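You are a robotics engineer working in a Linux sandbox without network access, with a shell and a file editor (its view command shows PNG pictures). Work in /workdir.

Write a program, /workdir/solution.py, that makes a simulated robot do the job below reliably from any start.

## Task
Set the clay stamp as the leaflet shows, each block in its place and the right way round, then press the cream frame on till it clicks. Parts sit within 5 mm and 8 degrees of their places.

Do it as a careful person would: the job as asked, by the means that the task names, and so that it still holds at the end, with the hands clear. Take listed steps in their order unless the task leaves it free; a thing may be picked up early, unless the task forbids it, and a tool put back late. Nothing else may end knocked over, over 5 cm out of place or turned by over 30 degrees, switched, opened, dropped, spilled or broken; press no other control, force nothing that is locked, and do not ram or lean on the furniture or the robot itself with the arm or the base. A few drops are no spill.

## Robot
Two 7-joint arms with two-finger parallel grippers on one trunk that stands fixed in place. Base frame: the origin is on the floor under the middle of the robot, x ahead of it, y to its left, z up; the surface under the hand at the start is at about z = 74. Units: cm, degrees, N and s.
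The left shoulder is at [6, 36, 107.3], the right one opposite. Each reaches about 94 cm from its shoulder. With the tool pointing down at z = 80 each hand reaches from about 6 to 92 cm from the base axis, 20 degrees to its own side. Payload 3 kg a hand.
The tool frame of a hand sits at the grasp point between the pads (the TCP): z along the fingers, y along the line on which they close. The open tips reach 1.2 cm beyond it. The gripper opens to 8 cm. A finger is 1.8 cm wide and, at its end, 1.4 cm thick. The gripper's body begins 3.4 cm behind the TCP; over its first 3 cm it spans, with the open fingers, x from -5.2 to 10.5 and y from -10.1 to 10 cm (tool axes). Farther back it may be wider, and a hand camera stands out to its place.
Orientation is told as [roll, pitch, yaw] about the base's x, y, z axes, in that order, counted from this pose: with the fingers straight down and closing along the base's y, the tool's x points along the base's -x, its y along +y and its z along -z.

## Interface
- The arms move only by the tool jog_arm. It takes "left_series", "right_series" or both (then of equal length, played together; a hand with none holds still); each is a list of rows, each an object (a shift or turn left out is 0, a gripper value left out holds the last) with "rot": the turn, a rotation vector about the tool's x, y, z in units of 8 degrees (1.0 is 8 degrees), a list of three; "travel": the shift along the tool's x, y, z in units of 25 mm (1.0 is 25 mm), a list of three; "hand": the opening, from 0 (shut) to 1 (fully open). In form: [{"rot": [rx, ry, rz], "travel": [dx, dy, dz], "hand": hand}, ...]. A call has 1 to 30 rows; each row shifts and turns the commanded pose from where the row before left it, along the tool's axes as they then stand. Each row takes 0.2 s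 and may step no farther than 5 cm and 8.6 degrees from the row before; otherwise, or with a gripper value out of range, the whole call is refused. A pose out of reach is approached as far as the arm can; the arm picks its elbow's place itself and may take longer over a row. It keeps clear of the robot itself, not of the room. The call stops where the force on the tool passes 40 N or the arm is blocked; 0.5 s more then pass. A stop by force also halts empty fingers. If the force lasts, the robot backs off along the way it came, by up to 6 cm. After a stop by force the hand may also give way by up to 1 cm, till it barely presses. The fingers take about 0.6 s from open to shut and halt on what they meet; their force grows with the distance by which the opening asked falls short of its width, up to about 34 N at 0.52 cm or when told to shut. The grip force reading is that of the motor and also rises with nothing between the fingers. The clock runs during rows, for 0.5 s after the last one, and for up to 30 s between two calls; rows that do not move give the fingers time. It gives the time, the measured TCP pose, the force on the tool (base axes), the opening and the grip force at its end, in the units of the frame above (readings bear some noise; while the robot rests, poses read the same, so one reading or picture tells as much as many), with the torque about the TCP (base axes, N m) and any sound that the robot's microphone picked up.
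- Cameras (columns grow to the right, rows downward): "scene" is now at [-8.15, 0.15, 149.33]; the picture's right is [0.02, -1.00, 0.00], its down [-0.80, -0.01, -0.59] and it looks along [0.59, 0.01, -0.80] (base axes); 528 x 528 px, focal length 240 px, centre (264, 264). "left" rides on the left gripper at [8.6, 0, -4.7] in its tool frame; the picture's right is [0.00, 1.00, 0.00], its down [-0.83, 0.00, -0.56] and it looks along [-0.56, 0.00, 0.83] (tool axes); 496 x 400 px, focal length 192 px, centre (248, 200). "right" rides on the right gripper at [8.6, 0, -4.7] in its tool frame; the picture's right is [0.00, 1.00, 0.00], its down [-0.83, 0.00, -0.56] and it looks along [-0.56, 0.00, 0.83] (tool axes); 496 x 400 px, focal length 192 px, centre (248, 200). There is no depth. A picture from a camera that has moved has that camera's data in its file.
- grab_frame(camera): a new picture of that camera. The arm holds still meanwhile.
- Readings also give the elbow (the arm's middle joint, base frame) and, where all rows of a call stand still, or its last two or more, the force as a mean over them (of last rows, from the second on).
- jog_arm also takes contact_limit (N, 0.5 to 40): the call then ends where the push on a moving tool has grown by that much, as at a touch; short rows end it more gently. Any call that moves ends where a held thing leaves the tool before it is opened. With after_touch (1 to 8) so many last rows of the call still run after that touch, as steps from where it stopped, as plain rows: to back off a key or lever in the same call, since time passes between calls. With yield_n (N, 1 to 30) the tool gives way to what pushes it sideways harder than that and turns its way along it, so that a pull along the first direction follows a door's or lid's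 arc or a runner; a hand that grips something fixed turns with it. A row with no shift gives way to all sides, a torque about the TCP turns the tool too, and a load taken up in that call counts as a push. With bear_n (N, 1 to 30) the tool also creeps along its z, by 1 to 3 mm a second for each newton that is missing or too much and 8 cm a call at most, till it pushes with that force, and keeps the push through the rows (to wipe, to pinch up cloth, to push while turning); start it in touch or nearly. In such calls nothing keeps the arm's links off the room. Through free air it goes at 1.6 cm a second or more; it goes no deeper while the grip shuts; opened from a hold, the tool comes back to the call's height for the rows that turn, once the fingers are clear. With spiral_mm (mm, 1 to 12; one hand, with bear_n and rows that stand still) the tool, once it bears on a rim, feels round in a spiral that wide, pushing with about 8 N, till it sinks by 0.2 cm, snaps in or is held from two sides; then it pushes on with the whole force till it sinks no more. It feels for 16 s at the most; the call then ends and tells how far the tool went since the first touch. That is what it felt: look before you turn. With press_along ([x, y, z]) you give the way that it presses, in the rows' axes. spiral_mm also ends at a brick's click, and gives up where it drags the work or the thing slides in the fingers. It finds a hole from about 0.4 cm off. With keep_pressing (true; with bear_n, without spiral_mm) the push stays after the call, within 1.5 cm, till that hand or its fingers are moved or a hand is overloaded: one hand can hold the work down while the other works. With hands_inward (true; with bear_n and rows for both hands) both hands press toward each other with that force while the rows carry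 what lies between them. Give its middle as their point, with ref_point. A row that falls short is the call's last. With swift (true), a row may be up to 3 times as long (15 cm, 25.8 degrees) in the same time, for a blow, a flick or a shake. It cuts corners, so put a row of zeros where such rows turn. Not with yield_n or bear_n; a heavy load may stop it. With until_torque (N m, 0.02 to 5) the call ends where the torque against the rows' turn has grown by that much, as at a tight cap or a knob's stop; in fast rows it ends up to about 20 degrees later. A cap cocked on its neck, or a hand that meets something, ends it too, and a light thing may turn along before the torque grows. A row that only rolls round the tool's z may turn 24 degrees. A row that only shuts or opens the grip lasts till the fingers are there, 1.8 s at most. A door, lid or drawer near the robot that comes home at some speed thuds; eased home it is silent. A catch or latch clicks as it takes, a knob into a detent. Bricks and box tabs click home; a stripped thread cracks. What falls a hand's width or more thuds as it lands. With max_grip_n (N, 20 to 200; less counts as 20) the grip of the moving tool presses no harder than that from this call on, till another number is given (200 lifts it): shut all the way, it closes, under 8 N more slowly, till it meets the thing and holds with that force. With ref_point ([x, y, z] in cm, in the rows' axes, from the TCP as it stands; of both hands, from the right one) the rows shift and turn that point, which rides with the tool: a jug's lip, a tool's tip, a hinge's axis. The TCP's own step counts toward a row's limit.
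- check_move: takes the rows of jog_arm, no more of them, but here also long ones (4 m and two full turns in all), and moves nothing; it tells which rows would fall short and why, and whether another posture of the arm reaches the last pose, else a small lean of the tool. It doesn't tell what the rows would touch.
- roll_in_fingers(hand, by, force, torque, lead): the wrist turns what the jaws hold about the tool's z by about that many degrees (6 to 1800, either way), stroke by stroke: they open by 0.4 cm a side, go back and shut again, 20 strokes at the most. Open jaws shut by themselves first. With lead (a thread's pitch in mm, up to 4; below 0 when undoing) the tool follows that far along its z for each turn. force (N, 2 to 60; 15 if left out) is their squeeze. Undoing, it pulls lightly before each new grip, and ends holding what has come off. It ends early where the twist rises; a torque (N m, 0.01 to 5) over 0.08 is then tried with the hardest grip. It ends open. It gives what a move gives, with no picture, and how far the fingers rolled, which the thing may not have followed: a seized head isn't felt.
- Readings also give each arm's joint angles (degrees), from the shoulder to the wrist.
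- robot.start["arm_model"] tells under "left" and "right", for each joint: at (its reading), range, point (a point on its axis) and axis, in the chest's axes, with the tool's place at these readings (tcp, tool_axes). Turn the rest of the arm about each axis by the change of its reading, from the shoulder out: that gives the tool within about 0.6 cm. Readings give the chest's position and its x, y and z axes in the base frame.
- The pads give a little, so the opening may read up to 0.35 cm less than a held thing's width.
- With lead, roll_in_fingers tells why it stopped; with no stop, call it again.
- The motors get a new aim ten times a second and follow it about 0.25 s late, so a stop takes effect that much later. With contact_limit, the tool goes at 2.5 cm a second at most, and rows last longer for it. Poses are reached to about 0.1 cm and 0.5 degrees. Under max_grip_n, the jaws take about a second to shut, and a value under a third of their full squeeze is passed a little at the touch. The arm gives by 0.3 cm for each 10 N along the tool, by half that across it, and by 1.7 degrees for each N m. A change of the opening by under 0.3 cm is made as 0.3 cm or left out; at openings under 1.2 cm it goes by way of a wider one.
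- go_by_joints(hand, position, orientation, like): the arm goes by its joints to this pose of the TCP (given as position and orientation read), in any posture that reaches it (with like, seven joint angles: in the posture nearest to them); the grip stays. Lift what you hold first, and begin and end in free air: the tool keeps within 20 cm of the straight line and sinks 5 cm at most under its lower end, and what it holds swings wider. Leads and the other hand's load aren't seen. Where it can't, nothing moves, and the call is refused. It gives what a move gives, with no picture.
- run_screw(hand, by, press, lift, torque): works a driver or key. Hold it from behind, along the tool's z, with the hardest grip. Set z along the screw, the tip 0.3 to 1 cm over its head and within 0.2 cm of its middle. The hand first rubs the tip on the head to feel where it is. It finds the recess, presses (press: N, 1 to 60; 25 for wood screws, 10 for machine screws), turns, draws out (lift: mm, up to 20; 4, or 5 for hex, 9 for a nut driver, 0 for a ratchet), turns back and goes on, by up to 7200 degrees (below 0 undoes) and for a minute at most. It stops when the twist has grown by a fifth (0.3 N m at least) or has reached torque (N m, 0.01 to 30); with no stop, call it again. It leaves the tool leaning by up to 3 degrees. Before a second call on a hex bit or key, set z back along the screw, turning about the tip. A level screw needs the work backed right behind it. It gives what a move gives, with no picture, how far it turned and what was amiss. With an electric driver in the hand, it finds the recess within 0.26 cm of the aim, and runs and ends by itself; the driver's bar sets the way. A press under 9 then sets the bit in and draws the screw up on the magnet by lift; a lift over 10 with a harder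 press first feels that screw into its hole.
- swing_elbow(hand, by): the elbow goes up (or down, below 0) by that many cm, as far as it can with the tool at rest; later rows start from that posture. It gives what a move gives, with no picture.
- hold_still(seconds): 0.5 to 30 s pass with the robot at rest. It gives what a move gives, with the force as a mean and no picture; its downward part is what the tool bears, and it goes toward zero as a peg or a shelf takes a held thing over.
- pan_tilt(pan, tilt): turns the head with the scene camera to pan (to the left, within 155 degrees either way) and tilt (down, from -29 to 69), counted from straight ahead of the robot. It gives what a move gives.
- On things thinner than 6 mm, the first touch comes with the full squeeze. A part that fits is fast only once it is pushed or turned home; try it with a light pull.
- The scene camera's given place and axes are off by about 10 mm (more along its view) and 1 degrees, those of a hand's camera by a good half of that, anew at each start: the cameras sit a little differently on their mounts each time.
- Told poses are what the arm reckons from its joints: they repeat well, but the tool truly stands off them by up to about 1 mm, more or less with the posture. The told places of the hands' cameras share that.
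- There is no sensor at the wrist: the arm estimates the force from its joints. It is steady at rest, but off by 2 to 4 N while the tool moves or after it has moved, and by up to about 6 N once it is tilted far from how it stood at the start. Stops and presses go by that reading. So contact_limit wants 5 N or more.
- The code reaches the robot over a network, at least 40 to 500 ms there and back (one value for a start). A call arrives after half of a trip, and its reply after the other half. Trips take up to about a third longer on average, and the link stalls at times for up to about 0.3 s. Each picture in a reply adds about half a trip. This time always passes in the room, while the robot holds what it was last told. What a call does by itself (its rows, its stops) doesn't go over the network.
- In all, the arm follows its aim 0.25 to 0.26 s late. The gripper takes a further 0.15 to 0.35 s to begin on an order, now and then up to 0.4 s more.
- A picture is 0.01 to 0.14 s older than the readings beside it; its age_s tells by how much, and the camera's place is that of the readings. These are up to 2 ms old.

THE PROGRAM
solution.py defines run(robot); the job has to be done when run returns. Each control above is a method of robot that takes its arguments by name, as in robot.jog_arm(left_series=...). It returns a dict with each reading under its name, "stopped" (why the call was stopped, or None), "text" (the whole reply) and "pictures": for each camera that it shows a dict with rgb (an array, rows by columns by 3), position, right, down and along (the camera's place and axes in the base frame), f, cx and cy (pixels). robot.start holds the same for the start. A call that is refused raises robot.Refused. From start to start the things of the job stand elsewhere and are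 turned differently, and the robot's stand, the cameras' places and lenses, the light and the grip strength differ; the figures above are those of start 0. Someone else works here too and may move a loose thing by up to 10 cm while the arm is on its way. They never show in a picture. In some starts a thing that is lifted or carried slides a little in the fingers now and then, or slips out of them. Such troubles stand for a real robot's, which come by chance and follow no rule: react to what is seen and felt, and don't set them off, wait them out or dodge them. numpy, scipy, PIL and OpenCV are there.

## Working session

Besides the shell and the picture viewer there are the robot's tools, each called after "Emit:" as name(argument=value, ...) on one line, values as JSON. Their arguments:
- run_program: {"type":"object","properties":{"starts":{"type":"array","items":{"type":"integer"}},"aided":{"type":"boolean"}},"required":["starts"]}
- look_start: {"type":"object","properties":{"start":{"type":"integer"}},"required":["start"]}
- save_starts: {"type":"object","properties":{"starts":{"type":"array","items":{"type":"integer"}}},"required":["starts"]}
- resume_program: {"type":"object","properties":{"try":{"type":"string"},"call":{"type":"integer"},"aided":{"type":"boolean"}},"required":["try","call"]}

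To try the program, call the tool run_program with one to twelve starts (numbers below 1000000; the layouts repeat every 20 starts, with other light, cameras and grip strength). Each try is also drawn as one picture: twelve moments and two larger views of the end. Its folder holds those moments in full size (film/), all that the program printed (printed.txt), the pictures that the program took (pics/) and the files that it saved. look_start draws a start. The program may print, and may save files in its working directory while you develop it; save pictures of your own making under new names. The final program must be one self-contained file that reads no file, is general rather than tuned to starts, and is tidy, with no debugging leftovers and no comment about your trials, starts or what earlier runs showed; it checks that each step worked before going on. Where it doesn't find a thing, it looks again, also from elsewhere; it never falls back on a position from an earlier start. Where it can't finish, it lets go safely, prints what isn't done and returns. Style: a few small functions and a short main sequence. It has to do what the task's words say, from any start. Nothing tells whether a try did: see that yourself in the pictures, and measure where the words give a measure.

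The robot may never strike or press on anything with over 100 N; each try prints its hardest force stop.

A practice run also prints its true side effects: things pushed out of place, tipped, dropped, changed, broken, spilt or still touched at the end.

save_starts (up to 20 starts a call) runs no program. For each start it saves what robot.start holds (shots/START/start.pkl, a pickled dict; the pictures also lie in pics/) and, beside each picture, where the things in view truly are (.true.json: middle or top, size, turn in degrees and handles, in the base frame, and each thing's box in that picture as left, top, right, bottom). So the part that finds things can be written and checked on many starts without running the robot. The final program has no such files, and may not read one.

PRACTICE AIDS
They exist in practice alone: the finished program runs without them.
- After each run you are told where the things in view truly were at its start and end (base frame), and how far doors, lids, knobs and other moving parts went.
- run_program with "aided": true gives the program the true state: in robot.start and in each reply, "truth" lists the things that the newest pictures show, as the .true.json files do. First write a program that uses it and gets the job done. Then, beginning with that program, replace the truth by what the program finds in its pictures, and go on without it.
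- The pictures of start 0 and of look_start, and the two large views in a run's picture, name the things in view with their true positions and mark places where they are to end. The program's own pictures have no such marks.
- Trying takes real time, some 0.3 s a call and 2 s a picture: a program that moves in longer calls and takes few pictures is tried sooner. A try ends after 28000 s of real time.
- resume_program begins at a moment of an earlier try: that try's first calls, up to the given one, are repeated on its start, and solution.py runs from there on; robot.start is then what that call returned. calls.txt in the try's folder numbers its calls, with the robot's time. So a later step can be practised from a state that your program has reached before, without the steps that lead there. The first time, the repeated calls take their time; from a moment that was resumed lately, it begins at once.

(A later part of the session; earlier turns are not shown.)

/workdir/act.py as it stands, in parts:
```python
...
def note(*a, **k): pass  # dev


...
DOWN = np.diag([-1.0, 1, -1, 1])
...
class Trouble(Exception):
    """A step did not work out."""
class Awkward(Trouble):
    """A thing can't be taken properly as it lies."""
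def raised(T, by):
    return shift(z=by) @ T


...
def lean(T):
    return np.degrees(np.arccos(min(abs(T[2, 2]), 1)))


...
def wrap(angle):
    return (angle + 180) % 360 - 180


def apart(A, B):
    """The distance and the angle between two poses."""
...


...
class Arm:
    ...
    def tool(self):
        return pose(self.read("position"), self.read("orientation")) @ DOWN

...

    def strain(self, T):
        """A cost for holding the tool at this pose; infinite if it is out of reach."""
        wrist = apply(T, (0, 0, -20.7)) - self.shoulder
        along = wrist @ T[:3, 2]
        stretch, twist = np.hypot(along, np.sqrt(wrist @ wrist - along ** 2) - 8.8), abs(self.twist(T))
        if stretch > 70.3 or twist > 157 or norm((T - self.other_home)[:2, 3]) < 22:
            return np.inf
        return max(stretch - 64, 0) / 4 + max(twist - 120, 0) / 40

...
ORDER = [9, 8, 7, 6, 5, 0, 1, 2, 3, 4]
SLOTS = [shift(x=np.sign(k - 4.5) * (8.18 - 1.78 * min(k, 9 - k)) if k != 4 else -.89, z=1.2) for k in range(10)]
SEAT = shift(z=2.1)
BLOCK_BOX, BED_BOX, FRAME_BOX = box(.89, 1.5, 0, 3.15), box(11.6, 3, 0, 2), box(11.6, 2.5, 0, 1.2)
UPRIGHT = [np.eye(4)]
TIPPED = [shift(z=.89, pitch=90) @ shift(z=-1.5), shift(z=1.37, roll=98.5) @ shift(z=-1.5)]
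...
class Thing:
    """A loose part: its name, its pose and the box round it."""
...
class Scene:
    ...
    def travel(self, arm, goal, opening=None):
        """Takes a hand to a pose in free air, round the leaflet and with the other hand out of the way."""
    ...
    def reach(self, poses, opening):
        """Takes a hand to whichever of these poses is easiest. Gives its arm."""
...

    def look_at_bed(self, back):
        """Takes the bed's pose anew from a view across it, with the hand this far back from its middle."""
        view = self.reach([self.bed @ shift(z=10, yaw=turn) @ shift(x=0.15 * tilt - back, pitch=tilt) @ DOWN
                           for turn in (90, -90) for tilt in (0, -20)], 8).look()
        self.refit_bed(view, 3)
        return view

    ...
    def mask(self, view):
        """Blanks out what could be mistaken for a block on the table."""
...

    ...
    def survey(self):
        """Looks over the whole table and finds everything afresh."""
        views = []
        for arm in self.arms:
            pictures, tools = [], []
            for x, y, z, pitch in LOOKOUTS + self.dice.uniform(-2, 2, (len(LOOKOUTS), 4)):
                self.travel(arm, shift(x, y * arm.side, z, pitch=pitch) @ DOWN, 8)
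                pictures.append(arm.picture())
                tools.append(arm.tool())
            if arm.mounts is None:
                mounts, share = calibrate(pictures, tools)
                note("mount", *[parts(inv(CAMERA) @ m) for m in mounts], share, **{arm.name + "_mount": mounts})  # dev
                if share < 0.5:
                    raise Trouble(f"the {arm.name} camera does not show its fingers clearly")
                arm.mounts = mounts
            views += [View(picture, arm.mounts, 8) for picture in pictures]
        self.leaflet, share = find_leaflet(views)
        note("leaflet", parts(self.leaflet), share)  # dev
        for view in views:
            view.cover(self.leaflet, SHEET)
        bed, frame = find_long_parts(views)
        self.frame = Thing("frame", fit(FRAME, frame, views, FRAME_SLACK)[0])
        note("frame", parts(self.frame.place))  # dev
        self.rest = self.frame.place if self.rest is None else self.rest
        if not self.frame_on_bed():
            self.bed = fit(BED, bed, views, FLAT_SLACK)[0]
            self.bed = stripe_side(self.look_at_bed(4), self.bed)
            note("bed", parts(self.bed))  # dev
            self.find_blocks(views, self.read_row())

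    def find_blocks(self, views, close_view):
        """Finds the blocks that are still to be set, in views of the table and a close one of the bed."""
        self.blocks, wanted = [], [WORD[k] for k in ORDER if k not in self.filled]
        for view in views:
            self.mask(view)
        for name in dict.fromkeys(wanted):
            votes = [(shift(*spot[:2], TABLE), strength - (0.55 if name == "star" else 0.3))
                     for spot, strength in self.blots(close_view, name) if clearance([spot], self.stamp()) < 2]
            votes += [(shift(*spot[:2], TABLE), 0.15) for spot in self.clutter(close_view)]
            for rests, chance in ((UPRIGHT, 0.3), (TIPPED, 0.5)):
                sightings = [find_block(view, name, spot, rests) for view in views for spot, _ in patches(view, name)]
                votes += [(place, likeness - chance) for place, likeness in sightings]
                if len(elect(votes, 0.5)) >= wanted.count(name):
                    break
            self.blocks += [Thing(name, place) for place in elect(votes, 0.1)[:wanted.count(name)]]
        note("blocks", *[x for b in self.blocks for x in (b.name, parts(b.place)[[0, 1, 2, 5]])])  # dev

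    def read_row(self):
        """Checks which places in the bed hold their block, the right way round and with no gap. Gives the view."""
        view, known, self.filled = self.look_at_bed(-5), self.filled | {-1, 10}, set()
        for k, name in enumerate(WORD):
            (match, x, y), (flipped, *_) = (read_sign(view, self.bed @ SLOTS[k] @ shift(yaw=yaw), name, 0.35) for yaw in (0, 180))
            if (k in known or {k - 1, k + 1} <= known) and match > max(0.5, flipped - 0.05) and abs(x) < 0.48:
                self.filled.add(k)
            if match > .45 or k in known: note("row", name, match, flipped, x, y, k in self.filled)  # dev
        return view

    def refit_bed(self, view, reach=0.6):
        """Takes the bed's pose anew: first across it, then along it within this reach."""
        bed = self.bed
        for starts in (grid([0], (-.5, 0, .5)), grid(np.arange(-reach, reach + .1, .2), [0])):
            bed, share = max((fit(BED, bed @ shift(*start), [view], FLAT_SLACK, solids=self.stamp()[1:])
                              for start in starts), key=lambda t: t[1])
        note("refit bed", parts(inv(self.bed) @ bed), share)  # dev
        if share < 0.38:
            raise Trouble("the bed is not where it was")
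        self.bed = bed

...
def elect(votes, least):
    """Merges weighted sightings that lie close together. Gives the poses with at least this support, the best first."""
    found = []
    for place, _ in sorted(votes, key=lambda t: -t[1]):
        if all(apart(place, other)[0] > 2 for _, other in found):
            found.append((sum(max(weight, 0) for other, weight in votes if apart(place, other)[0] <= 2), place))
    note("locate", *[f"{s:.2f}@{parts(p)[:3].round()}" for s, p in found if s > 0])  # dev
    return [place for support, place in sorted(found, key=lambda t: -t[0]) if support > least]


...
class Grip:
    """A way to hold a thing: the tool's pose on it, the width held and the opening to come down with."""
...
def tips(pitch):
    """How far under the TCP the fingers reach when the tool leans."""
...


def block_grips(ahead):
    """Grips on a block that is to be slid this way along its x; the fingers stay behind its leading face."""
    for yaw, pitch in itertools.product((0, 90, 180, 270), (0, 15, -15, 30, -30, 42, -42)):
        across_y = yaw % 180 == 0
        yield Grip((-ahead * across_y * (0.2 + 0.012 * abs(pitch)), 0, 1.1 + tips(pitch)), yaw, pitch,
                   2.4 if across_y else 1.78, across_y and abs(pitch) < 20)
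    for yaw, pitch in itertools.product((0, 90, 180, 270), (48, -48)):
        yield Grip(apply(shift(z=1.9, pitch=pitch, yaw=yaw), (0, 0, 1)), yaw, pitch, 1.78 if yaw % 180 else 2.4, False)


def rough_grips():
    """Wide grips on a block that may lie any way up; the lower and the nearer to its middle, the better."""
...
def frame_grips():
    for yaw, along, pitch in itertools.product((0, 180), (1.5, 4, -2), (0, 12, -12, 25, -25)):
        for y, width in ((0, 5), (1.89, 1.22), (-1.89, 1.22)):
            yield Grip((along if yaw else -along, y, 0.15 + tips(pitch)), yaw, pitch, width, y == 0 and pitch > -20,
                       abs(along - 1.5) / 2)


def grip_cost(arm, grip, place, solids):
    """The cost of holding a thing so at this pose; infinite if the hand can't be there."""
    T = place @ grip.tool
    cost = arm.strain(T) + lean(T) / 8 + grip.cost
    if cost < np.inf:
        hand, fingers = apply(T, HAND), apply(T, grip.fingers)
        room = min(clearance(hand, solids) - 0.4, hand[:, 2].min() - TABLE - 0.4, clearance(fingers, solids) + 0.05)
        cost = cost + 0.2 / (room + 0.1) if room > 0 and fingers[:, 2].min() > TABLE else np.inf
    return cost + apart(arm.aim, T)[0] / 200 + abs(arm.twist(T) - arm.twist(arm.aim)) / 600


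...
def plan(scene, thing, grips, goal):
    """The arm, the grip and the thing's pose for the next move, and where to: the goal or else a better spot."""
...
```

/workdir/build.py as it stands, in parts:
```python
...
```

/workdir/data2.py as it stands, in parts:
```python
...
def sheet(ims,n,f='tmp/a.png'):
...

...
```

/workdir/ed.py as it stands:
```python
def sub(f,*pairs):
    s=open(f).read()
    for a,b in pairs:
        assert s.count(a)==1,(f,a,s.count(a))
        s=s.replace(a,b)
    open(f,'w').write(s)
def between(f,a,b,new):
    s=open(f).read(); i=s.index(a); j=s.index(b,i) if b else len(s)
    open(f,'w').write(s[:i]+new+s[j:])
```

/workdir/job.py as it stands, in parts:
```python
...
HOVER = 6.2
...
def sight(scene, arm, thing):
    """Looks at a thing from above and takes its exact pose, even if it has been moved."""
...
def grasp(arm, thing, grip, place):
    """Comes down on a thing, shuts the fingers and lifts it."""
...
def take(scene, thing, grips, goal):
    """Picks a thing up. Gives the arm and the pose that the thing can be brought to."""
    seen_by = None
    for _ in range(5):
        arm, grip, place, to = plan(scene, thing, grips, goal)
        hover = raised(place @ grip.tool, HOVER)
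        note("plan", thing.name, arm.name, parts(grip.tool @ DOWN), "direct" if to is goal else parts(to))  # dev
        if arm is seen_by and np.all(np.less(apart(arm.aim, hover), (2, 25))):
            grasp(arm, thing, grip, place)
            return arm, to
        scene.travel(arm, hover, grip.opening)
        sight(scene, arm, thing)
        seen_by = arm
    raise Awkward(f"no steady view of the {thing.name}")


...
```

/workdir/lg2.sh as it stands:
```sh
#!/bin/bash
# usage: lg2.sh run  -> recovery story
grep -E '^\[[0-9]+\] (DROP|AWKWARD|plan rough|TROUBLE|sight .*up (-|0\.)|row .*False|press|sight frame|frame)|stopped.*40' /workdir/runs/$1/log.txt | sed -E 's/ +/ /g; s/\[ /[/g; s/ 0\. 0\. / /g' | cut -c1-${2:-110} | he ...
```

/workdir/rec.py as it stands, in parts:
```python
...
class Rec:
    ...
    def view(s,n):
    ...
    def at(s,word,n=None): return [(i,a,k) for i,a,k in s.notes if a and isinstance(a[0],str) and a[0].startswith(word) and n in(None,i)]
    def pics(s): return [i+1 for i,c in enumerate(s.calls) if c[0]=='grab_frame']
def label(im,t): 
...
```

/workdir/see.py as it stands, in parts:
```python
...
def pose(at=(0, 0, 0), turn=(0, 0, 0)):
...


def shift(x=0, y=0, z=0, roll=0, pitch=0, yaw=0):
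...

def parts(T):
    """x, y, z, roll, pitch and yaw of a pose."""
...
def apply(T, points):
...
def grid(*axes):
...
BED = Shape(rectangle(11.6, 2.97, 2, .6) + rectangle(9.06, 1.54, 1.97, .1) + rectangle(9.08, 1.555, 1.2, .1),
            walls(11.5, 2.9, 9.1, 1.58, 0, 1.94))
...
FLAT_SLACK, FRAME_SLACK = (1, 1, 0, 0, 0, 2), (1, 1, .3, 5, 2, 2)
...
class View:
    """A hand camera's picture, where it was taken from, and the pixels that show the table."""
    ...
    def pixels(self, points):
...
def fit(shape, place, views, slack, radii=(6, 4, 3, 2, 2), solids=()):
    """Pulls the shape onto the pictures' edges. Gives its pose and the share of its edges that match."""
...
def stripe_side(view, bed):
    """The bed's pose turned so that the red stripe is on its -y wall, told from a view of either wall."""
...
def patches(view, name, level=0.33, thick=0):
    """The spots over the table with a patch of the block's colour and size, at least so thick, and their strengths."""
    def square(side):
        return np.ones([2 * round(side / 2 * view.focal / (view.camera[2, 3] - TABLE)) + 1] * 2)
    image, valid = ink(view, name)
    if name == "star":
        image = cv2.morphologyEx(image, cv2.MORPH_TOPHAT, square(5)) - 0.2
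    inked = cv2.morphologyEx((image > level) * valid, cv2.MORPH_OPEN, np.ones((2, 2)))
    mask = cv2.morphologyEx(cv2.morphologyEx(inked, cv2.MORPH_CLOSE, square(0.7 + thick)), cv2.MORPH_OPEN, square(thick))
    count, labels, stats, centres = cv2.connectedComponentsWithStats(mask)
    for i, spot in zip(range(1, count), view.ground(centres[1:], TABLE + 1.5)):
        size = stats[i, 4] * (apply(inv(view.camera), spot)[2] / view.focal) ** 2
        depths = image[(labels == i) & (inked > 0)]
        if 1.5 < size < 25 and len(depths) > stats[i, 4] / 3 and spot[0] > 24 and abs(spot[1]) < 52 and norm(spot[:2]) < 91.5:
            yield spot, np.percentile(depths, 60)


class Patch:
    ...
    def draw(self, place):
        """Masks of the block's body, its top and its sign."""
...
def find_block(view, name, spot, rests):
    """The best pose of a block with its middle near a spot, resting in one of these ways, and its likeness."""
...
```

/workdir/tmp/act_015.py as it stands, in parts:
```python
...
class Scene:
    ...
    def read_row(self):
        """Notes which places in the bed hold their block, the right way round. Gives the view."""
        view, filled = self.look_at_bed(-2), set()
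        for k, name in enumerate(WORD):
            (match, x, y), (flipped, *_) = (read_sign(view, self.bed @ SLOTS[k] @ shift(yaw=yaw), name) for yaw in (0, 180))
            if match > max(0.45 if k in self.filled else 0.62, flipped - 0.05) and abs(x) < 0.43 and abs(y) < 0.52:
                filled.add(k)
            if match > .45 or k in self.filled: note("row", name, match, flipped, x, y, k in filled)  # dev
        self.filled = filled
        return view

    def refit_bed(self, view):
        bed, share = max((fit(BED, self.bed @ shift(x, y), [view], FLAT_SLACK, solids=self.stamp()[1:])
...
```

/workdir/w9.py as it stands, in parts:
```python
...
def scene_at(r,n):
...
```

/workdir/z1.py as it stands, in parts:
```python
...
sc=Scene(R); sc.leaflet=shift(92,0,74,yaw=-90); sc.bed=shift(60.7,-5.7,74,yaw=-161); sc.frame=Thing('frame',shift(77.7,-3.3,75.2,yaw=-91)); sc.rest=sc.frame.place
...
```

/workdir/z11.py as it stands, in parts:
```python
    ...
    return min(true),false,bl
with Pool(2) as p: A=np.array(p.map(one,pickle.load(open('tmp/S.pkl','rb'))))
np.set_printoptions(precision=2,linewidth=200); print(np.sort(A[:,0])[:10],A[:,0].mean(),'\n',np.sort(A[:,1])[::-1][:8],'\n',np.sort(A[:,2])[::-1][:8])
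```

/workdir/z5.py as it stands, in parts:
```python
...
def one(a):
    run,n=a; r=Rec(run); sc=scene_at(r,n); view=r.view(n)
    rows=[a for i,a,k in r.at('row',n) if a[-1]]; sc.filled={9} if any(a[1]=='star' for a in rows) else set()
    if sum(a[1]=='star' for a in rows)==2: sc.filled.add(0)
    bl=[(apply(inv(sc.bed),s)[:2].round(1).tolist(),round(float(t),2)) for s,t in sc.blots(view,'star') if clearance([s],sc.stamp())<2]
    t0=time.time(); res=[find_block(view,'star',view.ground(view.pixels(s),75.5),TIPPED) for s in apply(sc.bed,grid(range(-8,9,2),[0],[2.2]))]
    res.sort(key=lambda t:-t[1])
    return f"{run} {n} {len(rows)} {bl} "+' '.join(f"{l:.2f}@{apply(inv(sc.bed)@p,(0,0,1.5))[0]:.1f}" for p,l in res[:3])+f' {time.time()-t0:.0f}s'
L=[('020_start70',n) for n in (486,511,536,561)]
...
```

View /workdir/tmp/a.png

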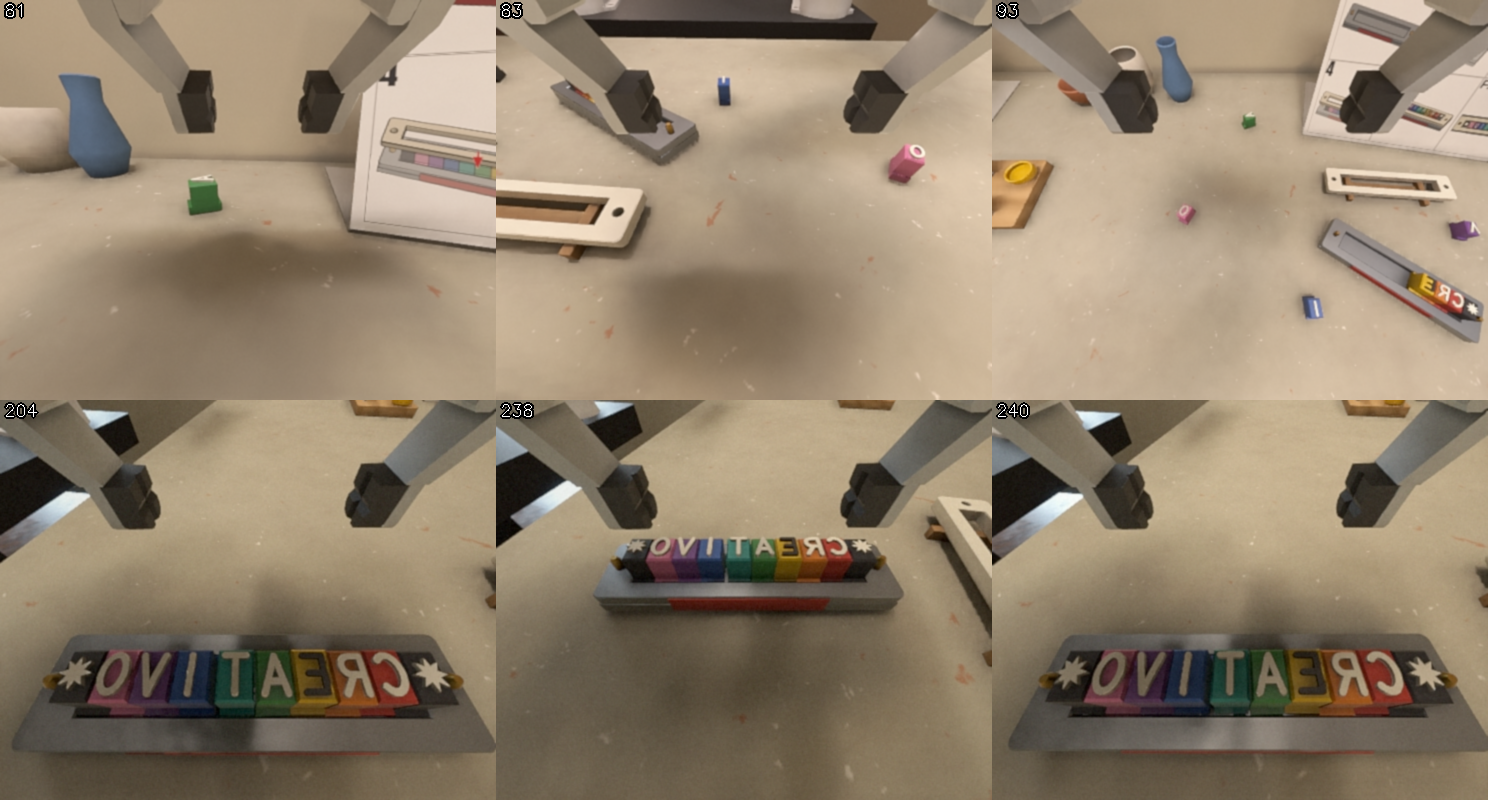

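```bash
cd /workdir && cat > /tmp/e5.py <<'EOF'
import sys; sys.path.insert(0,'/workdir')
from ed import *
sub('see.py',("and norm(spot[:2]) < 91.5:","and norm(spot[:2]) < 100:"))
sub('act.py',
 ('''    def strain(self, T):
        """A cost for holding the tool at this pose; infinite if it is out of reach."""''',
  '''    def strain(self, T, utmost=False):
        """A cost for holding the tool at this pose; infinite if it is out of easy reach, or of the utmost one."""'''),
 ("if stretch > 70.3 or twist","if stretch > (71.7 if utmost else 70.3) or twist"),
 ("return max(stretch - 64, 0) / 4 + max(twist - 120, 0) / 40","return max(stretch - 64, 0) / 4 + max(stretch - 70.3, 0) * 8 + max(twist - 120, 0) / 40"),
 ("cost = arm.strain(T) + lean(T) / 8 + grip.cost","cost = arm.strain(T, not grip.final) + lean(T) / 8 + grip.cost"),
 ('''    def look_at_bed(self, back):''','''    def look_at_bed(self, back, reach):'''),
 ("self.refit_bed(view, 3)","self.refit_bed(view, reach)"),
 ("self.look_at_bed(4)","self.look_at_bed(4, 3)"),
 ("""        view, known, self.filled = self.look_at_bed(-5), self.filled | {-1, 10}, set()
""","""        view, known, filled = self.look_at_bed(-5, 0.6), self.filled | {-1, 10}, set()
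"""),
 ("                self.filled.add(k)\n","                filled.add(k)\n"),
 ("""x, y, k in self.filled)  # dev
""","""x, y, k in filled)  # dev
        if len(self.filled - filled) > 3:
            raise Trouble("the row is not where it was")
        self.filled = filled
"""),
 ("""1.78 if yaw % 180 else 2.4, False)
""","""1.78 if yaw % 180 else 2.4, False)
    for yaw, back in itertools.product(range(0, 360, 15), (0.5, 0.9, 1.3)):
        yield Grip(apply(shift(yaw=yaw), (back, 0, 2.9)), yaw, 48, 2.5, False, 6 * back, play=1)
"""))
between('job.py',"    for _ in range(5):\n        arm, grip, place, to = plan","    raise Awkward(f\"no steady",'''    for looks in range(6):
        arm, grip, place, to = plan(scene, thing, grips, goal)
        hover = raised(place @ grip.tool, HOVER)
        note("plan", thing.name, arm.name, parts(grip.tool @ DOWN), "direct" if to is goal else parts(to))  # dev
        there = arm is seen_by and np.all(np.less(apart(arm.aim, hover), (2, 25)))
        if not there:
            scene.travel(arm, hover, grip.opening)
        if there or (arm is seen_by and looks > 2):
            grasp(arm, thing, grip, place)
            return arm, to
        sight(scene, arm, thing)
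        seen_by = arm
''')
EOF
python /tmp/e5.py; cat > z12.py <<'EOF'
import warnings; warnings.simplefilter('ignore')
from w9 import *
r=Rec('022_start61'); sc=scene_at(r,70); t=[b for b in sc.blocks if b.name=='A'][0]; sc.blocks=[t]
print(parts(sc.leaflet))
t.place=shift(87.2,12.1,74,yaw=4); v=r.view(81); sc.mask(v)
for s,_ in patches(v,'A'): p,l=find_block(v,'A',s,UPRIGHT); print(parts(p),l)
for xy in ((94.4,17.1),(93,17),(91,17),(89,17),(92,30),(87,12)):
    o=''
    for yaw in (0,23,45,67,90):
        t.place=shift(*xy,74,yaw=yaw); t0=time.time()
        try: arm,g,place,to=plan(sc,t,list(block_grips(1)),sc.bed@SLOTS[5]); o+=f' {lean(g.tool):.0f}/{g.cost:.0f}/{arm.strain(place@g.tool,True):.0f}'
        except Trouble: o+=' X'
    print(xy,o,round(time.time()-t0,1))
EOF
python z12.py; python z1.py; python w4.py
```

```text
[  87.62  -15.39   74.      0.      0.   -100.51]
[94.17 17.09 74.    0.    0.   22.07] 0.8151431083679199
(94.4, 17.1)  48/8/13 48/8/13 48/8/13 48/8/13 48/8/13 0.1
(93, 17)  48/0/8 48/8/2 48/8/3 48/0/8 48/0/8 0.1
(91, 17)  42/0/1 48/0/2 48/3/1 42/0/2 42/0/2 0.1
(89, 17)  30/0/1 30/0/2 30/0/2 30/0/1 30/0/1 0.1
(92, 30)  30/0/1 42/0/1 48/3/1 42/0/2 30/0/2 0.1
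(87, 12)  30/0/1 30/0/1 30/0/1 30/0/1 30/0/1 0.1
0 (55, 6)  2:15 2:15 2:15 2:15 2:15 4:15 4:15 2:15 2:15 2:15 4:15 2:15
0 (46, -40)  2:15 2:15 2:15 2:15 2:15 2:15 2:15 0:X 0:X 2:15 2:15 2:15
0 (62, 36)  2:15 2:15 2:15 2:15 0:X 0:X 2:15 2:15 2:15 2:15 2:15 2:15
0 (70, 20)  0:X 1:15 2:15 2:15 0:X 2:15 4:15 4:15 4:15 2:15 1:15 0:X
0 (50, 15)  3:15 2:15 2:15 0:X 2:15 4:15 4:15 4:15 4:15 2:15 4:15 4:15
1 (55, 6)  1:15 2:15 2:15 1:15 1:15 1:15 1:15 1:15 2:15 2:15 2:15 2:15
1 (46, -40)  1:15 1:15 1:15 1:15 1:15 1:15 1:15 1:15 1:15 1:15 0:X 0:X
1 (62, 36)  1:15 1:15 1:15 1:15 1:15 1:15 1:15 0:X 0:X 1:15 1:15 1:15
1 (70, 20)  1:15 0:X 0:X 0:X 0:X 1:15 1:15 0:X 1:15 2:15 2:15 2:15
1 (50, 15)  1:15 2:15 2:15 1:15 1:15 1:15 0:X 1:15 2:15 2:15 2:15 2:15
0  R15D | frame D 2.1
1  D15 R42D/R30D RD | frame D 2.5
2  | frame D 1.8
3  | frame D 1.6
4  RD/D15 | frame D 2.1
5  RD RD RD RD | frame D 3.4
6  RD RD RD RD | frame D 3.0
7  | frame RD 2.1
8  | frame R12D 1.9
9  RD RD | frame D 2.3
10  RD RD RD | frame D12 2.8
11  RD | frame D 2.3
12  D15 | frame R12D 2.0
13  | frame D 2.0
14  | frame D 1.9
15  | frame D 1.7
16  | frame R12D 2.0
17  RD RD RD | frame D 2.6
18  D15 D15 | frame D 1.6
19  RD | frame D 2.1
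```

```bash
cd /workdir && python x8.py | cut -c1-120
```

```text
013_start40 10 [] ['E', 'A'] s 1.6 C 1.1 R 2.2 E 1.4 A 1.6 O 3.0 V 3.2 I 3.2 T 2.6 6s
013_start41 10 [] ['E'] s 1.6/0.21 C 2.6 R 3.2 E 1.1 A 1.7 O 3.0 V 3.1 I 3.0 T 2.4 7s
013_start42 10 [] [] s 0.5/0.32 C 1.8/0.50 R 0.6 E 2.1 A 0.5 O 1.8 V 1.8 I 3.3 T 1.0 5s
013_start44 10 [] [] s 1.4/0.21 C 3.2 R 0.6 E 1.1 A 1.2 O 1.2 V 3.1 I 2.1 T 1.6 6s
013_start45 10 [] [] s 1.6/0.23 C 1.7 R 2.8 E 0.6 A 2.7 O 1.2 V 1.8 I 3.3 T 2.7 5s
013_start47 10 [] [] s 1.9 C 1.2 R 3.0 E 1.9 A 1.6 O 2.4 V 3.0 I 3.5 T 2.9 7s
013_start48 10 [] ['E'] s 2.4 C 1.7/0.50 R 2.5 E 1.1 A 2.3 O 1.8 V 2.1 I 3.1 T 2.4 7s
013_start50 10 [] [] s 2.0 C 1.8 R 2.8 E 2.0 A 2.5 O 2.5 V 3.1 I 3.1 T 2.5 7s
013_start51 10 [] [] s 1.6/0.08 C 1.1 R 2.0 E 1.1 A 2.4 O 1.8 V 2.3 I 3.4/0.23 T 1.4 7s
013_start54 10 [] [] s 1.5/0.57 C 1.2 R 3.3 E 1.0 A 2.0 O 1.6 V 2.6 I 2.6 T 1.8 7s
014_start63 10 [] [] s 1.6 C 1.4 R 3.0 E 1.2 A 2.1 O 2.4 V 2.6 I 2.2 T 2.5 6s
014_start65 10 [] ['T'] s 1.4/0.09 C 1.7 R 3.5 E 0.9/0.10 A 3.1 O 1.2 V 2.4 I 3.4/0.67 T 2.9 7s
014_start73 10 [] ['C', 'R'] s 1.5/0.62 C 0.8 R 0.5 E 0.7 A 1.2 O 0.6 V 1.7 I 2.9 T 0.9 6s
014_start78 10 [] ['E', 'V'] s 1.6 C 1.7 R 3.4 E 1.3 A 1.8 O 3.1 V 1.5 I 2.8 T 1.4 6s
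015_start81 10 [] [] s 1.7 C 2.8 R 3.3 E 0.8 A 1.5 O 3.0 V 3.2 I 3.5 T 2.5 7s
015_start82 10 [] [] s 0.5/0.35 C 1.7 R 0.6 E 2.0 A 0.6 O 1.9 V 1.4 I 2.9/0.59 T 1.0 6s
015_start84 10 [] [] s 1.5/1.25 C 3.1 R 0.6 E 1.9 A 1.2 O 1.0 V 3.1 I 2.2 T 1.5 7s
015_start87 10 [] [] s 2.2 C 1.0 R 2.8 E 0.6 A 1.9 O 2.3 V 3.0 I 3.2 T 2.7 6s
015_start90 10 [] [] s 1.9 C 1.7 R 2.5 E 1.9 A 2.3 O 2.5 V 3.0 I 2.8 T 2.3 8s
015_start92 10 [] ['E', 'A'] s 1.4/0.34 C 1.8 R 3.4 E 1.8 A 2.6 O 3.3 V 2.4 I 2.3 T 3.5 8s
015_start95 10 [] [] s 1.5 C 2.2 R 3.4 E 0.7 A 2.4 O 2.5 V 2.1 I 3.3 T 2.7 7s
015_start96 10 [] [] s 1.6 C 0.6 R 3.3 E 1.5/0.75 A 1.6 O 2.4 V 2.7 I 3.0 T 2.6 7s
015_start97 10 [] ['E', 'V'] s 0.7/0.18 C 0.9 R 1.6 E 1.8 A 1.5 O 0.6 V 3.0 I 3.0 T 3.3 6s
015_start99 10 [] [] s 2.6/0.33 C 1.8 R 2.4 E 0.8 A 2.3 O 2.2 V 1.4 I 3.1 T 2.2 7s
```

```bash
cd /workdir && cat > /tmp/e6.py <<'EOF'
import sys; sys.path.insert(0,'/workdir')
from ed import *
sub('see.py',(" and spot[0] > 24 and abs(spot[1]) < 52 and norm(spot[:2]) < 100:"," and spot[0] > 24 and abs(spot[1]) < 52:"))
sub('act.py',
 ("""            for rests, chance in ((UPRIGHT, 0.3), (TIPPED, 0.5)):
                sightings = [find_block(view, name, spot, rests) for view in views for spot, _ in patches(view, name)]
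""","""            for rests, reach, chance in ((UPRIGHT, 91.5, 0.3), (UPRIGHT + TIPPED, 100, 0.5)):
                sightings = [find_block(view, name, spot, rests)
                             for view in views for spot, _ in patches(view, name) if norm(spot[:2]) < reach]
"""),
 ("yaw, 48, 2.5, False, 6 * back, play=1)","yaw, 48, 2.5, False, 6 * back + abs(wrap(4 * yaw)) / 20, play=1)"))
EOF
python /tmp/e6.py; python z12.py | tail -6; python x8.py | grep -E "/0\.[3-9]|/1|\[\(" | cut -c1-120; ./lg2.sh 022_start67 130 100 | tail -22;  ./lg2.sh 022_start62 130 | tail -20; ./lg2.sh 022_start76 130 | tail -25
```

```text
(94.4, 17.1)  48/11/13 48/14/13 48/14/13 48/8/14 48/11/13 0.1
(93, 17)  48/0/8 48/11/4 48/11/4 48/0/8 48/0/8 0.1
(91, 17)  42/0/1 48/0/2 48/6/2 42/0/2 42/0/2 0.1
(89, 17)  30/0/1 30/0/2 30/0/2 30/0/1 30/0/1 0.1
(92, 30)  30/0/1 42/0/1 48/6/1 42/0/2 30/0/2 0.1
(87, 12)  30/0/1 30/0/1 30/0/1 30/0/1 30/0/1 0.1
013_start42 10 [] [] s 0.5/0.32 C 1.8/0.50 R 0.6 E 2.1 A 0.7 O 1.8 V 1.8 I 3.3 T 1.0 5s
013_start48 10 [] ['E'] s 2.4 C 1.7/0.50 R 2.5 E 1.1 A 2.3 O 1.8 V 2.1 I 3.1 T 2.4 7s
015_start84 10 [] [] s 1.5/1.25 C 3.1 R 0.6 E 1.9 A 1.2 O 1.0 V 3.1 I 2.2 T 1.5 7s
015_start92 10 [] ['E', 'A'] s 1.4/0.34 C 1.8 R 3.4 E 1.8 A 2.6 O 3.3 V 2.4 I 2.3 T 3.5 8s
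015_start96 10 [] [] s 1.6 C 0.6 R 3.3 E 1.5/0.75 A 1.6 O 2.4 V 2.7 I 3.0 T 2.6 7s
[222] TROUBLE stopped in row 8 (right hand): the held thing left the tool; the commanded pose is now the measured one
[244] frame [79.64 4.49 75.36 -0.58 0.52 82.19]
[250] sight star 0.77@[46.6 2.8 75.6] up -0.1 51 0.58@[45.6 3.6 74. ] up 1.0 50
[252] sight star 0.36@[47. 2.4 75.6] up -0.1 50 0.26@[46.1 3.2 74. ] up 1.0 50
[265] sight star 0.76@[47.1 4. 75.6] up -0.1 98 0.18@[45.8 3.9 74. ] up 1.0 100
[267] sight star 0.67@[47.1 4.1 75.6] up -0.1 96 0.45@[45.5 3.9 74. ] up 1.0 96
[354] sight frame [79.69 4.5 75.21 -0.06 0.01 82.44] 0.77
[364] sight frame [69.94 20.06 73.98 -0.21 -0.13 -97.83] 0.75
[371] DROP ('frame', 10) travel [61.38 -0.89 80.64 -0.02 -0.01 -159.34]
[371] TROUBLE test drop
[392] frame [60.67 0.2 75.1 -24.78 -1.11 13.09]
[392] AWKWARD no hand can take the frame
[392] TROUBLE no hand can take the frame
[411] frame [60.64 0.27 75.18 -24.81 -0.34 12.49]
[411] AWKWARD no hand can take the frame
[411] TROUBLE no hand can take the frame
[430] frame [60.58 0.38 75.23 -21.58 0.05 12.55]
[430] AWKWARD no hand can take the frame
[430] TROUBLE no hand can take the frame
[451] frame [60.77 0.06 74.81 -26.95 -2.36 13.76]
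[451] AWKWARD no hand can take the frame
[451] TROUBLE no hand can take the frame
[293] plan rough star left [0. 0. 3.6 0. ] [7.99 -0.23] [46. 40. 74. -30.29]
[309] plan rough star right [0. 0. 3.6 0. ] [-8.39 -0.31] [46. -20. 74. 59.71]
[326] plan rough R left [0. 0. 3.6 180. ] [-3.58 0. ] [62. 28. 74. 149.71]
[340] plan rough O right [-0.57 0.57 3.6 -45. ] [-6.22 0.2 ] [70. -32. 74. 149.71]
[348] TROUBLE stopped in row 4 (right hand): the held thing left the tool; the commanded pose is now the measured one
[367] frame [63.49 -4.05 74.69 -19.27 -0.26 97.86]
[371] row star 0.47 0.47 0.10 0.05 False
[371] row I 0.50 0.50 -0.40 0.35 False
[371] row star 0.46 0.46 -0.15 0.15 False
[375] plan rough R right [0. 0. 3.6 0. ] [-1.1 0. ] [70. -36. 74. 15.1]
[389] plan rough O left [0. 0. 3.6 180. ] [-4.54 0.51] [50. -8. 74. 105.1]
[400] sight star 0.75@[45.8 -19.4 75.6] up -0.1 -121 0.24@[47. -20.1 74. ] up 1.0 64
[403] sight star 0.86@[45.7 -19.6 75.6] up -0.1 -122 0.51@[47.1 -20.4 74. ] up 1.0 59
[429] sight C 0.33@[58. -39.9 74. ] up 1.0 105 0.05@[57.9 -38.4 74.9] up 0.0 -89
[442] sight R 0.00@[71.1 -35. 75.6] up -0.1 -149 0.00@[71.5 -36.1 74. ] up 1.0 15
[442] AWKWARD the R block does not stand where it was
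[444] TROUBLE the R block is not where it was
[465] frame [63.47 -4.04 74.7 -19.47 -0.33 97.88]
[472] row star 0.47 0.48 0.25 0.05 False
[472] row T 0.26 0.03 0.70 0.35 False
[262] row star 0.41 0.43 -0.70 0.20 False
[266] plan rough star left [0.57 -0.57 3.6 -45. ] [-8.21 1.89] [46. 40. 74. 71.52]
[280] plan rough star right [-0.57 0.57 3.6 135. ] [8.41 1.68] [58. -40. 74. 161.52]
[296] plan rough C left [0.4 0. 3.6 0. ] [6.25 1.63] [66. 40. 74. 26.52]
[313] plan rough R right [0. 0. 3.6 135. ] [4.36 0.55] [54. 20. 74. -18.48]
[318] TROUBLE the fingers missed the R
[339] frame [67.39 8.5 74.06 -0.41 -0.18 52.8 ]
[343] row O 0.71 0.71 0.05 0.00 False
[343] row V 0.88 0.39 0.00 0.05 False
[343] row I 0.89 0.89 0.00 0.05 False
[343] row T 0.90 0.59 -0.15 0.10 False
[343] row A 0.86 0.30 -0.35 0.10 False
[343] row E 0.65 0.44 -0.45 0.10 False
[343] row R 0.76 0.47 -0.45 0.05 False
[343] row C 0.82 0.42 -0.45 0.10 False
[347] plan rough star right [0. 0. 5.95 180. ] [-6.95 -1.22] [46. -36. 74. -19.67]
[353] TROUBLE the fingers missed the star
[373] frame [67.42 8.52 74.02 -0.76 -0.23 52.8 ]
[380] row O 0.73 0.73 0.05 0.05 False
[380] row V 0.89 0.44 0.05 0.05 False
[380] row I 0.90 0.90 0.05 0.05 False
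[380] row T 0.88 0.62 -0.15 0.10 False
[380] row A 0.86 0.29 -0.35 0.10 False
[380] row E 0.69 0.43 -0.45 0.10 False
[380] row R 0.76 0.48 -0.45 0.05 False
```

```bash
cd /workdir && for s in 62 76 68; do n=$(grep -m1 DROP runs/022_start$s/log.txt | sed -E 's/\[([0-9]+)\].*/\1/'); awk -v a=$n '{n=substr($1,2)+0} n>=a && n<=a+26' runs/022_start$s/log.txt | grep -E "DROP|\] (bed|frame|refit|row|TROU)" | sed -E 's/ +/ /g' | cut -c1-100 | head -9; done; python - <<'EOF'
import warnings; warnings.simplefilter('ignore')
from w9 import *
ims=[]
for run in ('022_start62','022_start76','022_start67'):
    r=Rec(run); d=r.at('DROP')[0][0]; P=[n for n in r.pics() if n>d]
    k=[i for i,a,_ in r.at('refit bed') if i>d][:2]; print(run,k)
    for n in k: ims.append(label(draw(r.view(n),[],k=1),n))
ims=ims[:5]
s=[s for s in pickle.load(open('tmp/S.pkl','rb')) if s['d']=='015_start84'][0]
sc=Scene(R); sc.leaflet,sc.bed,sc.frame=s['leaflet'],s['bed'],Thing('frame',s['frame']); views=[View(p,m,8) for p,m in s['pics']]
best=None
for v in views[:6]:
    sc.mask(v)
    for sp,_ in patches(v,'star'):
        p,l=find_block(v,'star',sp,UPRIGHT)
        if l>.4 and all(apart(p,q)[0]>2 for nm,q in s['blocks'] if nm=='star'):
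            print(parts(p).round(1),l); best=v,sp
v,sp=best; im=np.ascontiguousarray(draw(v,[],k=1)); u=v.pixels(sp); cv2.circle(im,(int(495-u[0]),int(399-u[1])),18,(0,0,255)); ims.append(im)
sheet(ims,3)
EOF
```

```text
[188] DROP ('frame', 10) travel [ 63.71 -3.9 80.52 -5.16 0.82 -82.03]
[188] TROUBLE test drop
[206] frame [ 63.51 -4.08 74.68 -20.11 -0.25 97.81]
[208] refit bed [-0.16 1.19 0. 0. 0. 0.52] 0.66
[208] bed [ 39.69 5.93 74. 0. 0. -119.62]
[210] refit bed [-0.25 0.73 0. 0. 0. -0.17] 0.43
[210] row star 0.51 0.52 0.10 0.35 True
[210] row O 0.43 0.42 0.10 0.35 False
[210] row V 0.36 0.36 0.05 -0.05 False
[238] DROP ('frame', 10) travel [67.41 8.69 80.43 0.02 0.04 53.33]
[238] TROUBLE test drop
[258] frame [67.41 8.48 74.05 -0.91 -0.16 52.79]
[260] refit bed [ 0.16 -0.05 0. 0. 0. 0.17] 0.58
[260] bed [ 56.34 -3.43 74. 0. 0. 161.73]
[262] refit bed [-0.01 -0.38 0. 0. 0. -0.22] 0.44
[262] row star 0.32 0.34 0.55 0.20 False
[262] row O 0.23 0.23 -0.10 0.20 False
[262] row V 0.18 0.21 -0.40 0.35 False
[224] DROP ('frame', 10) travel [59.76 -2.8 80.57 -0.23 -0.01 33.61]
[224] TROUBLE test drop
[243] frame [ 58.15 -1.3 75.1 -26.54 0.4 22.31]
022_start62 [208, 210]
022_start76 [260, 262]
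022_start67 []
[ 42.6 -52.7  74.    0.    0.   91.3] 0.45072031021118164
[ 95.5 -34.1  74.    0.    0.   -1.2] 0.5780549049377441
[ 95.5 -33.5  74.    0.    0.   -3.3] 0.5992593765258789
[ 95.4 -33.3  74.    0.    0.   11.6] 0.585646390914917
[99.  48.3 74.   0.   0.  80.5] 0.5912502408027649
```

View /workdir/tmp/a.png

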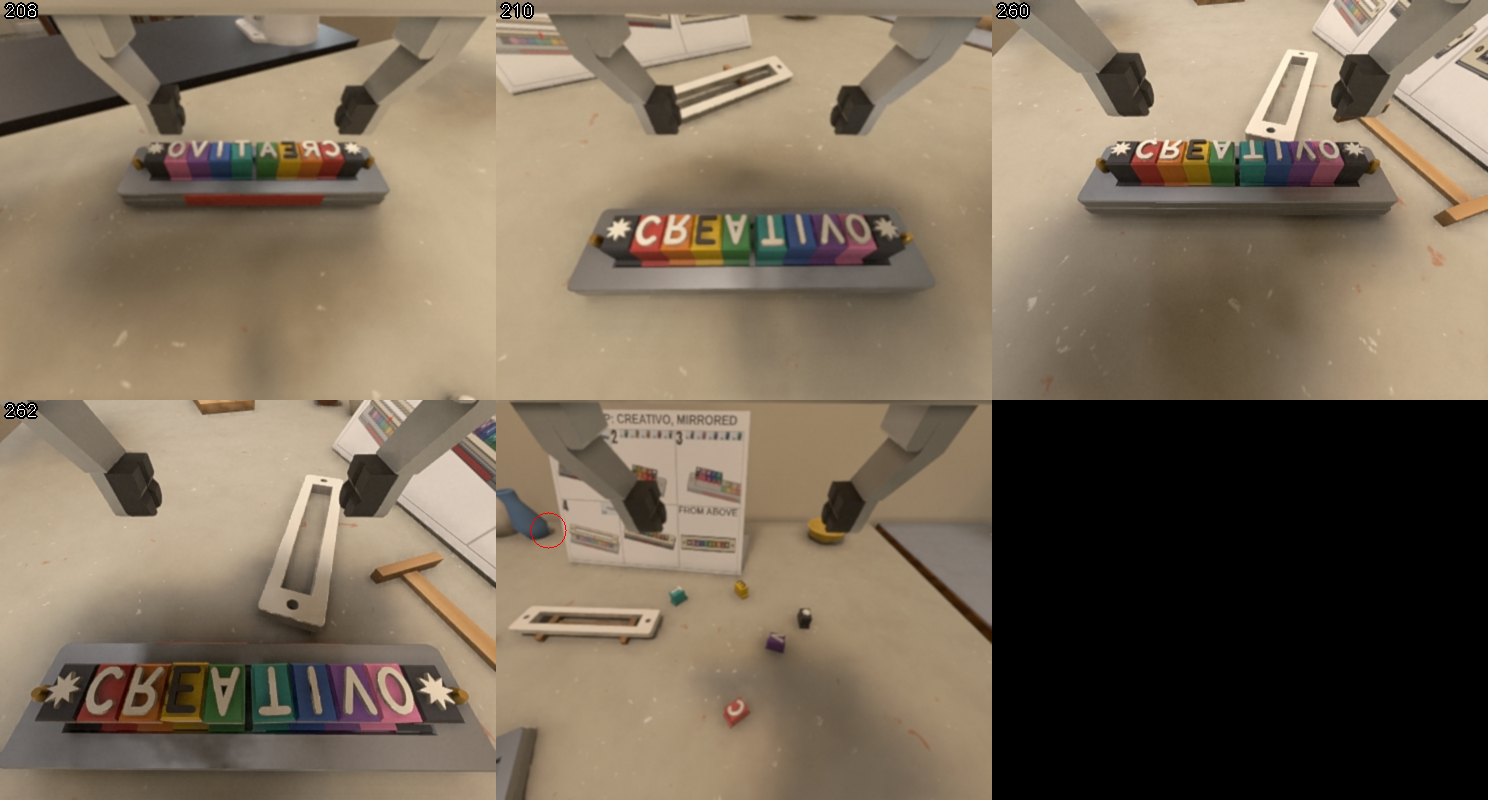

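```bash
cd /workdir && cat > z13.py <<'EOF'
import warnings; warnings.simplefilter('ignore')
from w9 import *
from multiprocessing import Pool
def one(a):
    run,n,T,m=a; r=Rec(run); v=r.view(n); T=shift(*T[:2],74,yaw=T[2]); sol=[(T@SLOTS[k],[BLOCK_BOX]) for k in ORDER[:m]]
    o=f'{run} {n}'
    for nm,starts in (('y',grid([0],np.arange(-2.5,2.6,.25))),('x',grid(np.arange(-3,3.1,.2),[0]))):
        res=[]
        for s in starts:
            P=T@shift(*s); p,sh=fit(BED,P,[v],FLAT_SLACK,solids=[(P@SLOTS[k],[BLOCK_BOX]) for k in ORDER[:m]]); res.append((parts(inv(T)@p)['xy'.index(nm)],sh))
        near=max([sh for d,sh in res if abs(d)<.4]+[0]); far=max([(sh,d) for d,sh in res if abs(d)>.5])
        o+=f' | {nm} true {near:.2f} false {far[0]:.2f}@{far[1]:.1f}'
    return o
L=[('022_start62',n,(40.9,5.3,-120),10) for n in (208,210)]+[('022_start76',n,(55.8,-4.8,161),10) for n in (260,262)]+[('022_start72',n,(61.4,-10.2,12),10) for n in (204,238,240)]
for run,T in (('022_start68',(57.3,-8.9,11)),('022_start67',(60.4,-3.5,-168)),('021_start63',(60.7,-5.7,-161.5)),('021_start78',(57.4,-16.5,173.5)),('021_start65',(57.6,-6.6,88.5))):
    r=Rec(run); K=[i for i,a,k in r.at('bed')]
    for n in K[-2:]: L.append((run,n,T,sum(bool(b[-1]) for _,b,_ in r.at('row',n+2))))
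with Pool(2) as p:
    for a,l in zip(L,p.map(one,L)): print(l,a[3])
import act,sys
s=[s for s in pickle.load(open('tmp/S.pkl','rb')) if s['d']=='015_start84'][0]
sc=Scene(R); sc.leaflet,sc.bed,sc.frame=s['leaflet'],s['bed'],Thing('frame',s['frame']); views=[View(p,m,8) for p,m in s['pics']]
log=[]; act.note=lambda *a,**k: log.append(a); sc.find_blocks(views[:6],views[6]); print(log[0],[p[:2,3].round(1) for nm,p in s['blocks'] if nm=='star'])
EOF
python z13.py
```

```text
022_start62 208 | y true 0.62 false 0.67@-1.4 | x true 0.62 false 0.50@-1.0 10
022_start62 210 | y true 0.51 false 0.60@1.4 | x true 0.51 false 0.49@3.0 10
022_start76 260 | y true 0.76 false 0.67@-1.5 | x true 0.79 false 0.65@-2.8 10
022_start76 262 | y true 0.55 false 0.65@1.2 | x true 0.69 false 0.62@2.5 10
022_start72 204 | y true 0.57 false 0.43@1.2 | x true 0.60 false 0.56@2.9 10
022_start72 238 | y true 0.76 false 0.64@1.7 | x true 0.78 false 0.64@1.0 10
022_start72 240 | y true 0.62 false 0.39@-1.2 | x true 0.63 false 0.66@2.7 10
022_start68 20 | y true 0.78 false 0.43@-1.5 | x true 0.78 false 0.59@-0.6 0
022_start68 82 | y true 0.75 false 0.52@-1.3 | x true 0.74 false 0.60@0.5 2
022_start67 168 | y true 0.73 false 0.52@0.6 | x true 0.73 false 0.58@0.7 5
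022_start67 246 | y true 0.77 false 0.49@0.6 | x true 0.77 false 0.62@0.7 5
021_start63 737 | y true 0.72 false 0.62@0.8 | x true 0.72 false 0.53@2.9 8
021_start63 799 | y true 0.72 false 0.69@0.8 | x true 0.72 false 0.52@-0.8 9
021_start78 727 | y true 0.53 false 0.42@-2.5 | x true 0.53 false 0.47@-0.7 0
021_start78 792 | y true 0.80 false 0.60@-1.4 | x true 0.78 false 0.57@0.9 9
021_start65 877 | y true 0.56 false 0.46@2.3 | x true 0.56 false 0.48@-2.5 0
021_start65 955 | y true 0.89 false 0.67@1.2 | x true 0.88 false 0.64@-1.0 9
('locate', '2.42@[ 68. -21.  74.]', '1.48@[63. 32. 74.]', '0.15@[ 43. -53.  74.]', '1.25@[ 68. -19.  74.]') [array([ 67.9, -21.5]), array([63.4, 31.8])]
```

```bash
cd /workdir && cat > /tmp/e7.py <<'EOF'
import sys; sys.path.insert(0,'/workdir')
from ed import *
sub('act.py',
 ("""            self.bed = fit(BED, bed, views, FLAT_SLACK)[0]
            self.bed = stripe_side(self.look_at_bed(4, 3), self.bed)
            note("bed", parts(self.bed))  # dev
            self.find_blocks(views, self.read_row())
""",'''            self.find_blocks(views, self.find_row(fit(BED, bed, views, FLAT_SLACK)[0]))

    def find_row(self, bed):
        """Reads the row where it was, if it is well begun and still there, else in the bed near this pose."""
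        with contextlib.suppress(Trouble):
            if len(self.filled) > 3:
                return self.read_row()
        self.bed = bed
        self.bed = stripe_side(self.look_at_bed(4, 3), self.bed)
        note("bed", parts(self.bed))  # dev
        return self.read_row()
'''),
 ("""        if all(apart(place, other)[0] > 2 for _, other in found):
            found.append((sum(max(weight, 0) for other, weight in votes if apart(place, other)[0] <= 2), place))""",
  """        if all(apart(place, other)[0] > 3.5 for _, other in found):
            found.append((sum(max(weight, 0) for other, weight in votes if apart(place, other)[0] < 2), place))"""),
 ("""                       abs(along - 1.5) / 2)
""","""                       abs(along - 1.5) / 2)
    for yaw, end, pitch in itertools.product((90, 270), (10.38, -10.38), (0, 12, -12)):
        yield Grip((end, 0, 0.15 + tips(pitch)), yaw, pitch, 2.45, False, 6)
"""))
EOF
python /tmp/e7.py; cat > z14.py <<'EOF'
import warnings; warnings.simplefilter('ignore')
from w9 import *
r=Rec('022_start67'); sc=scene_at(r,392); sc.blocks=[]; sc.filled=set(range(10)); sc.rest=shift(79.8,4.6,75.2,yaw=83)
arm,g,place,to=plan(sc,sc.frame,list(frame_grips()),sc.bed@SEAT); print(arm.name,parts(g.tool@DOWN),parts(place),parts(to))
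EOF
python z14.py; python x8.py | grep -E "/0\.[3-9]|/1|\[\(" | cut -c1-120
python build.py drop frame
```

```text
left [-10.38   0.     1.52   0.    12.    90.  ] [  60.67    0.2    75.1    24.78    1.11 -166.91] [  58.      8.     74.      0.      0.   -167.42]
013_start42 10 [] [] s 0.5/0.32 C 1.8/0.50 R 0.6 E 2.1 A 0.7 O 1.8 V 1.8 I 3.3 T 1.0 5s
013_start48 10 [] ['E'] s 2.4 C 1.7/0.50 R 2.5 E 1.1 A 2.3 O 1.8 V 2.1 I 3.1 T 2.4 7s
015_start92 10 [] ['E', 'A'] s 1.4/0.34 C 1.8 R 3.4 E 1.8 A 2.6 O 3.3 V 2.4 I 2.3 T 3.5 7s
1189 lines dev
```

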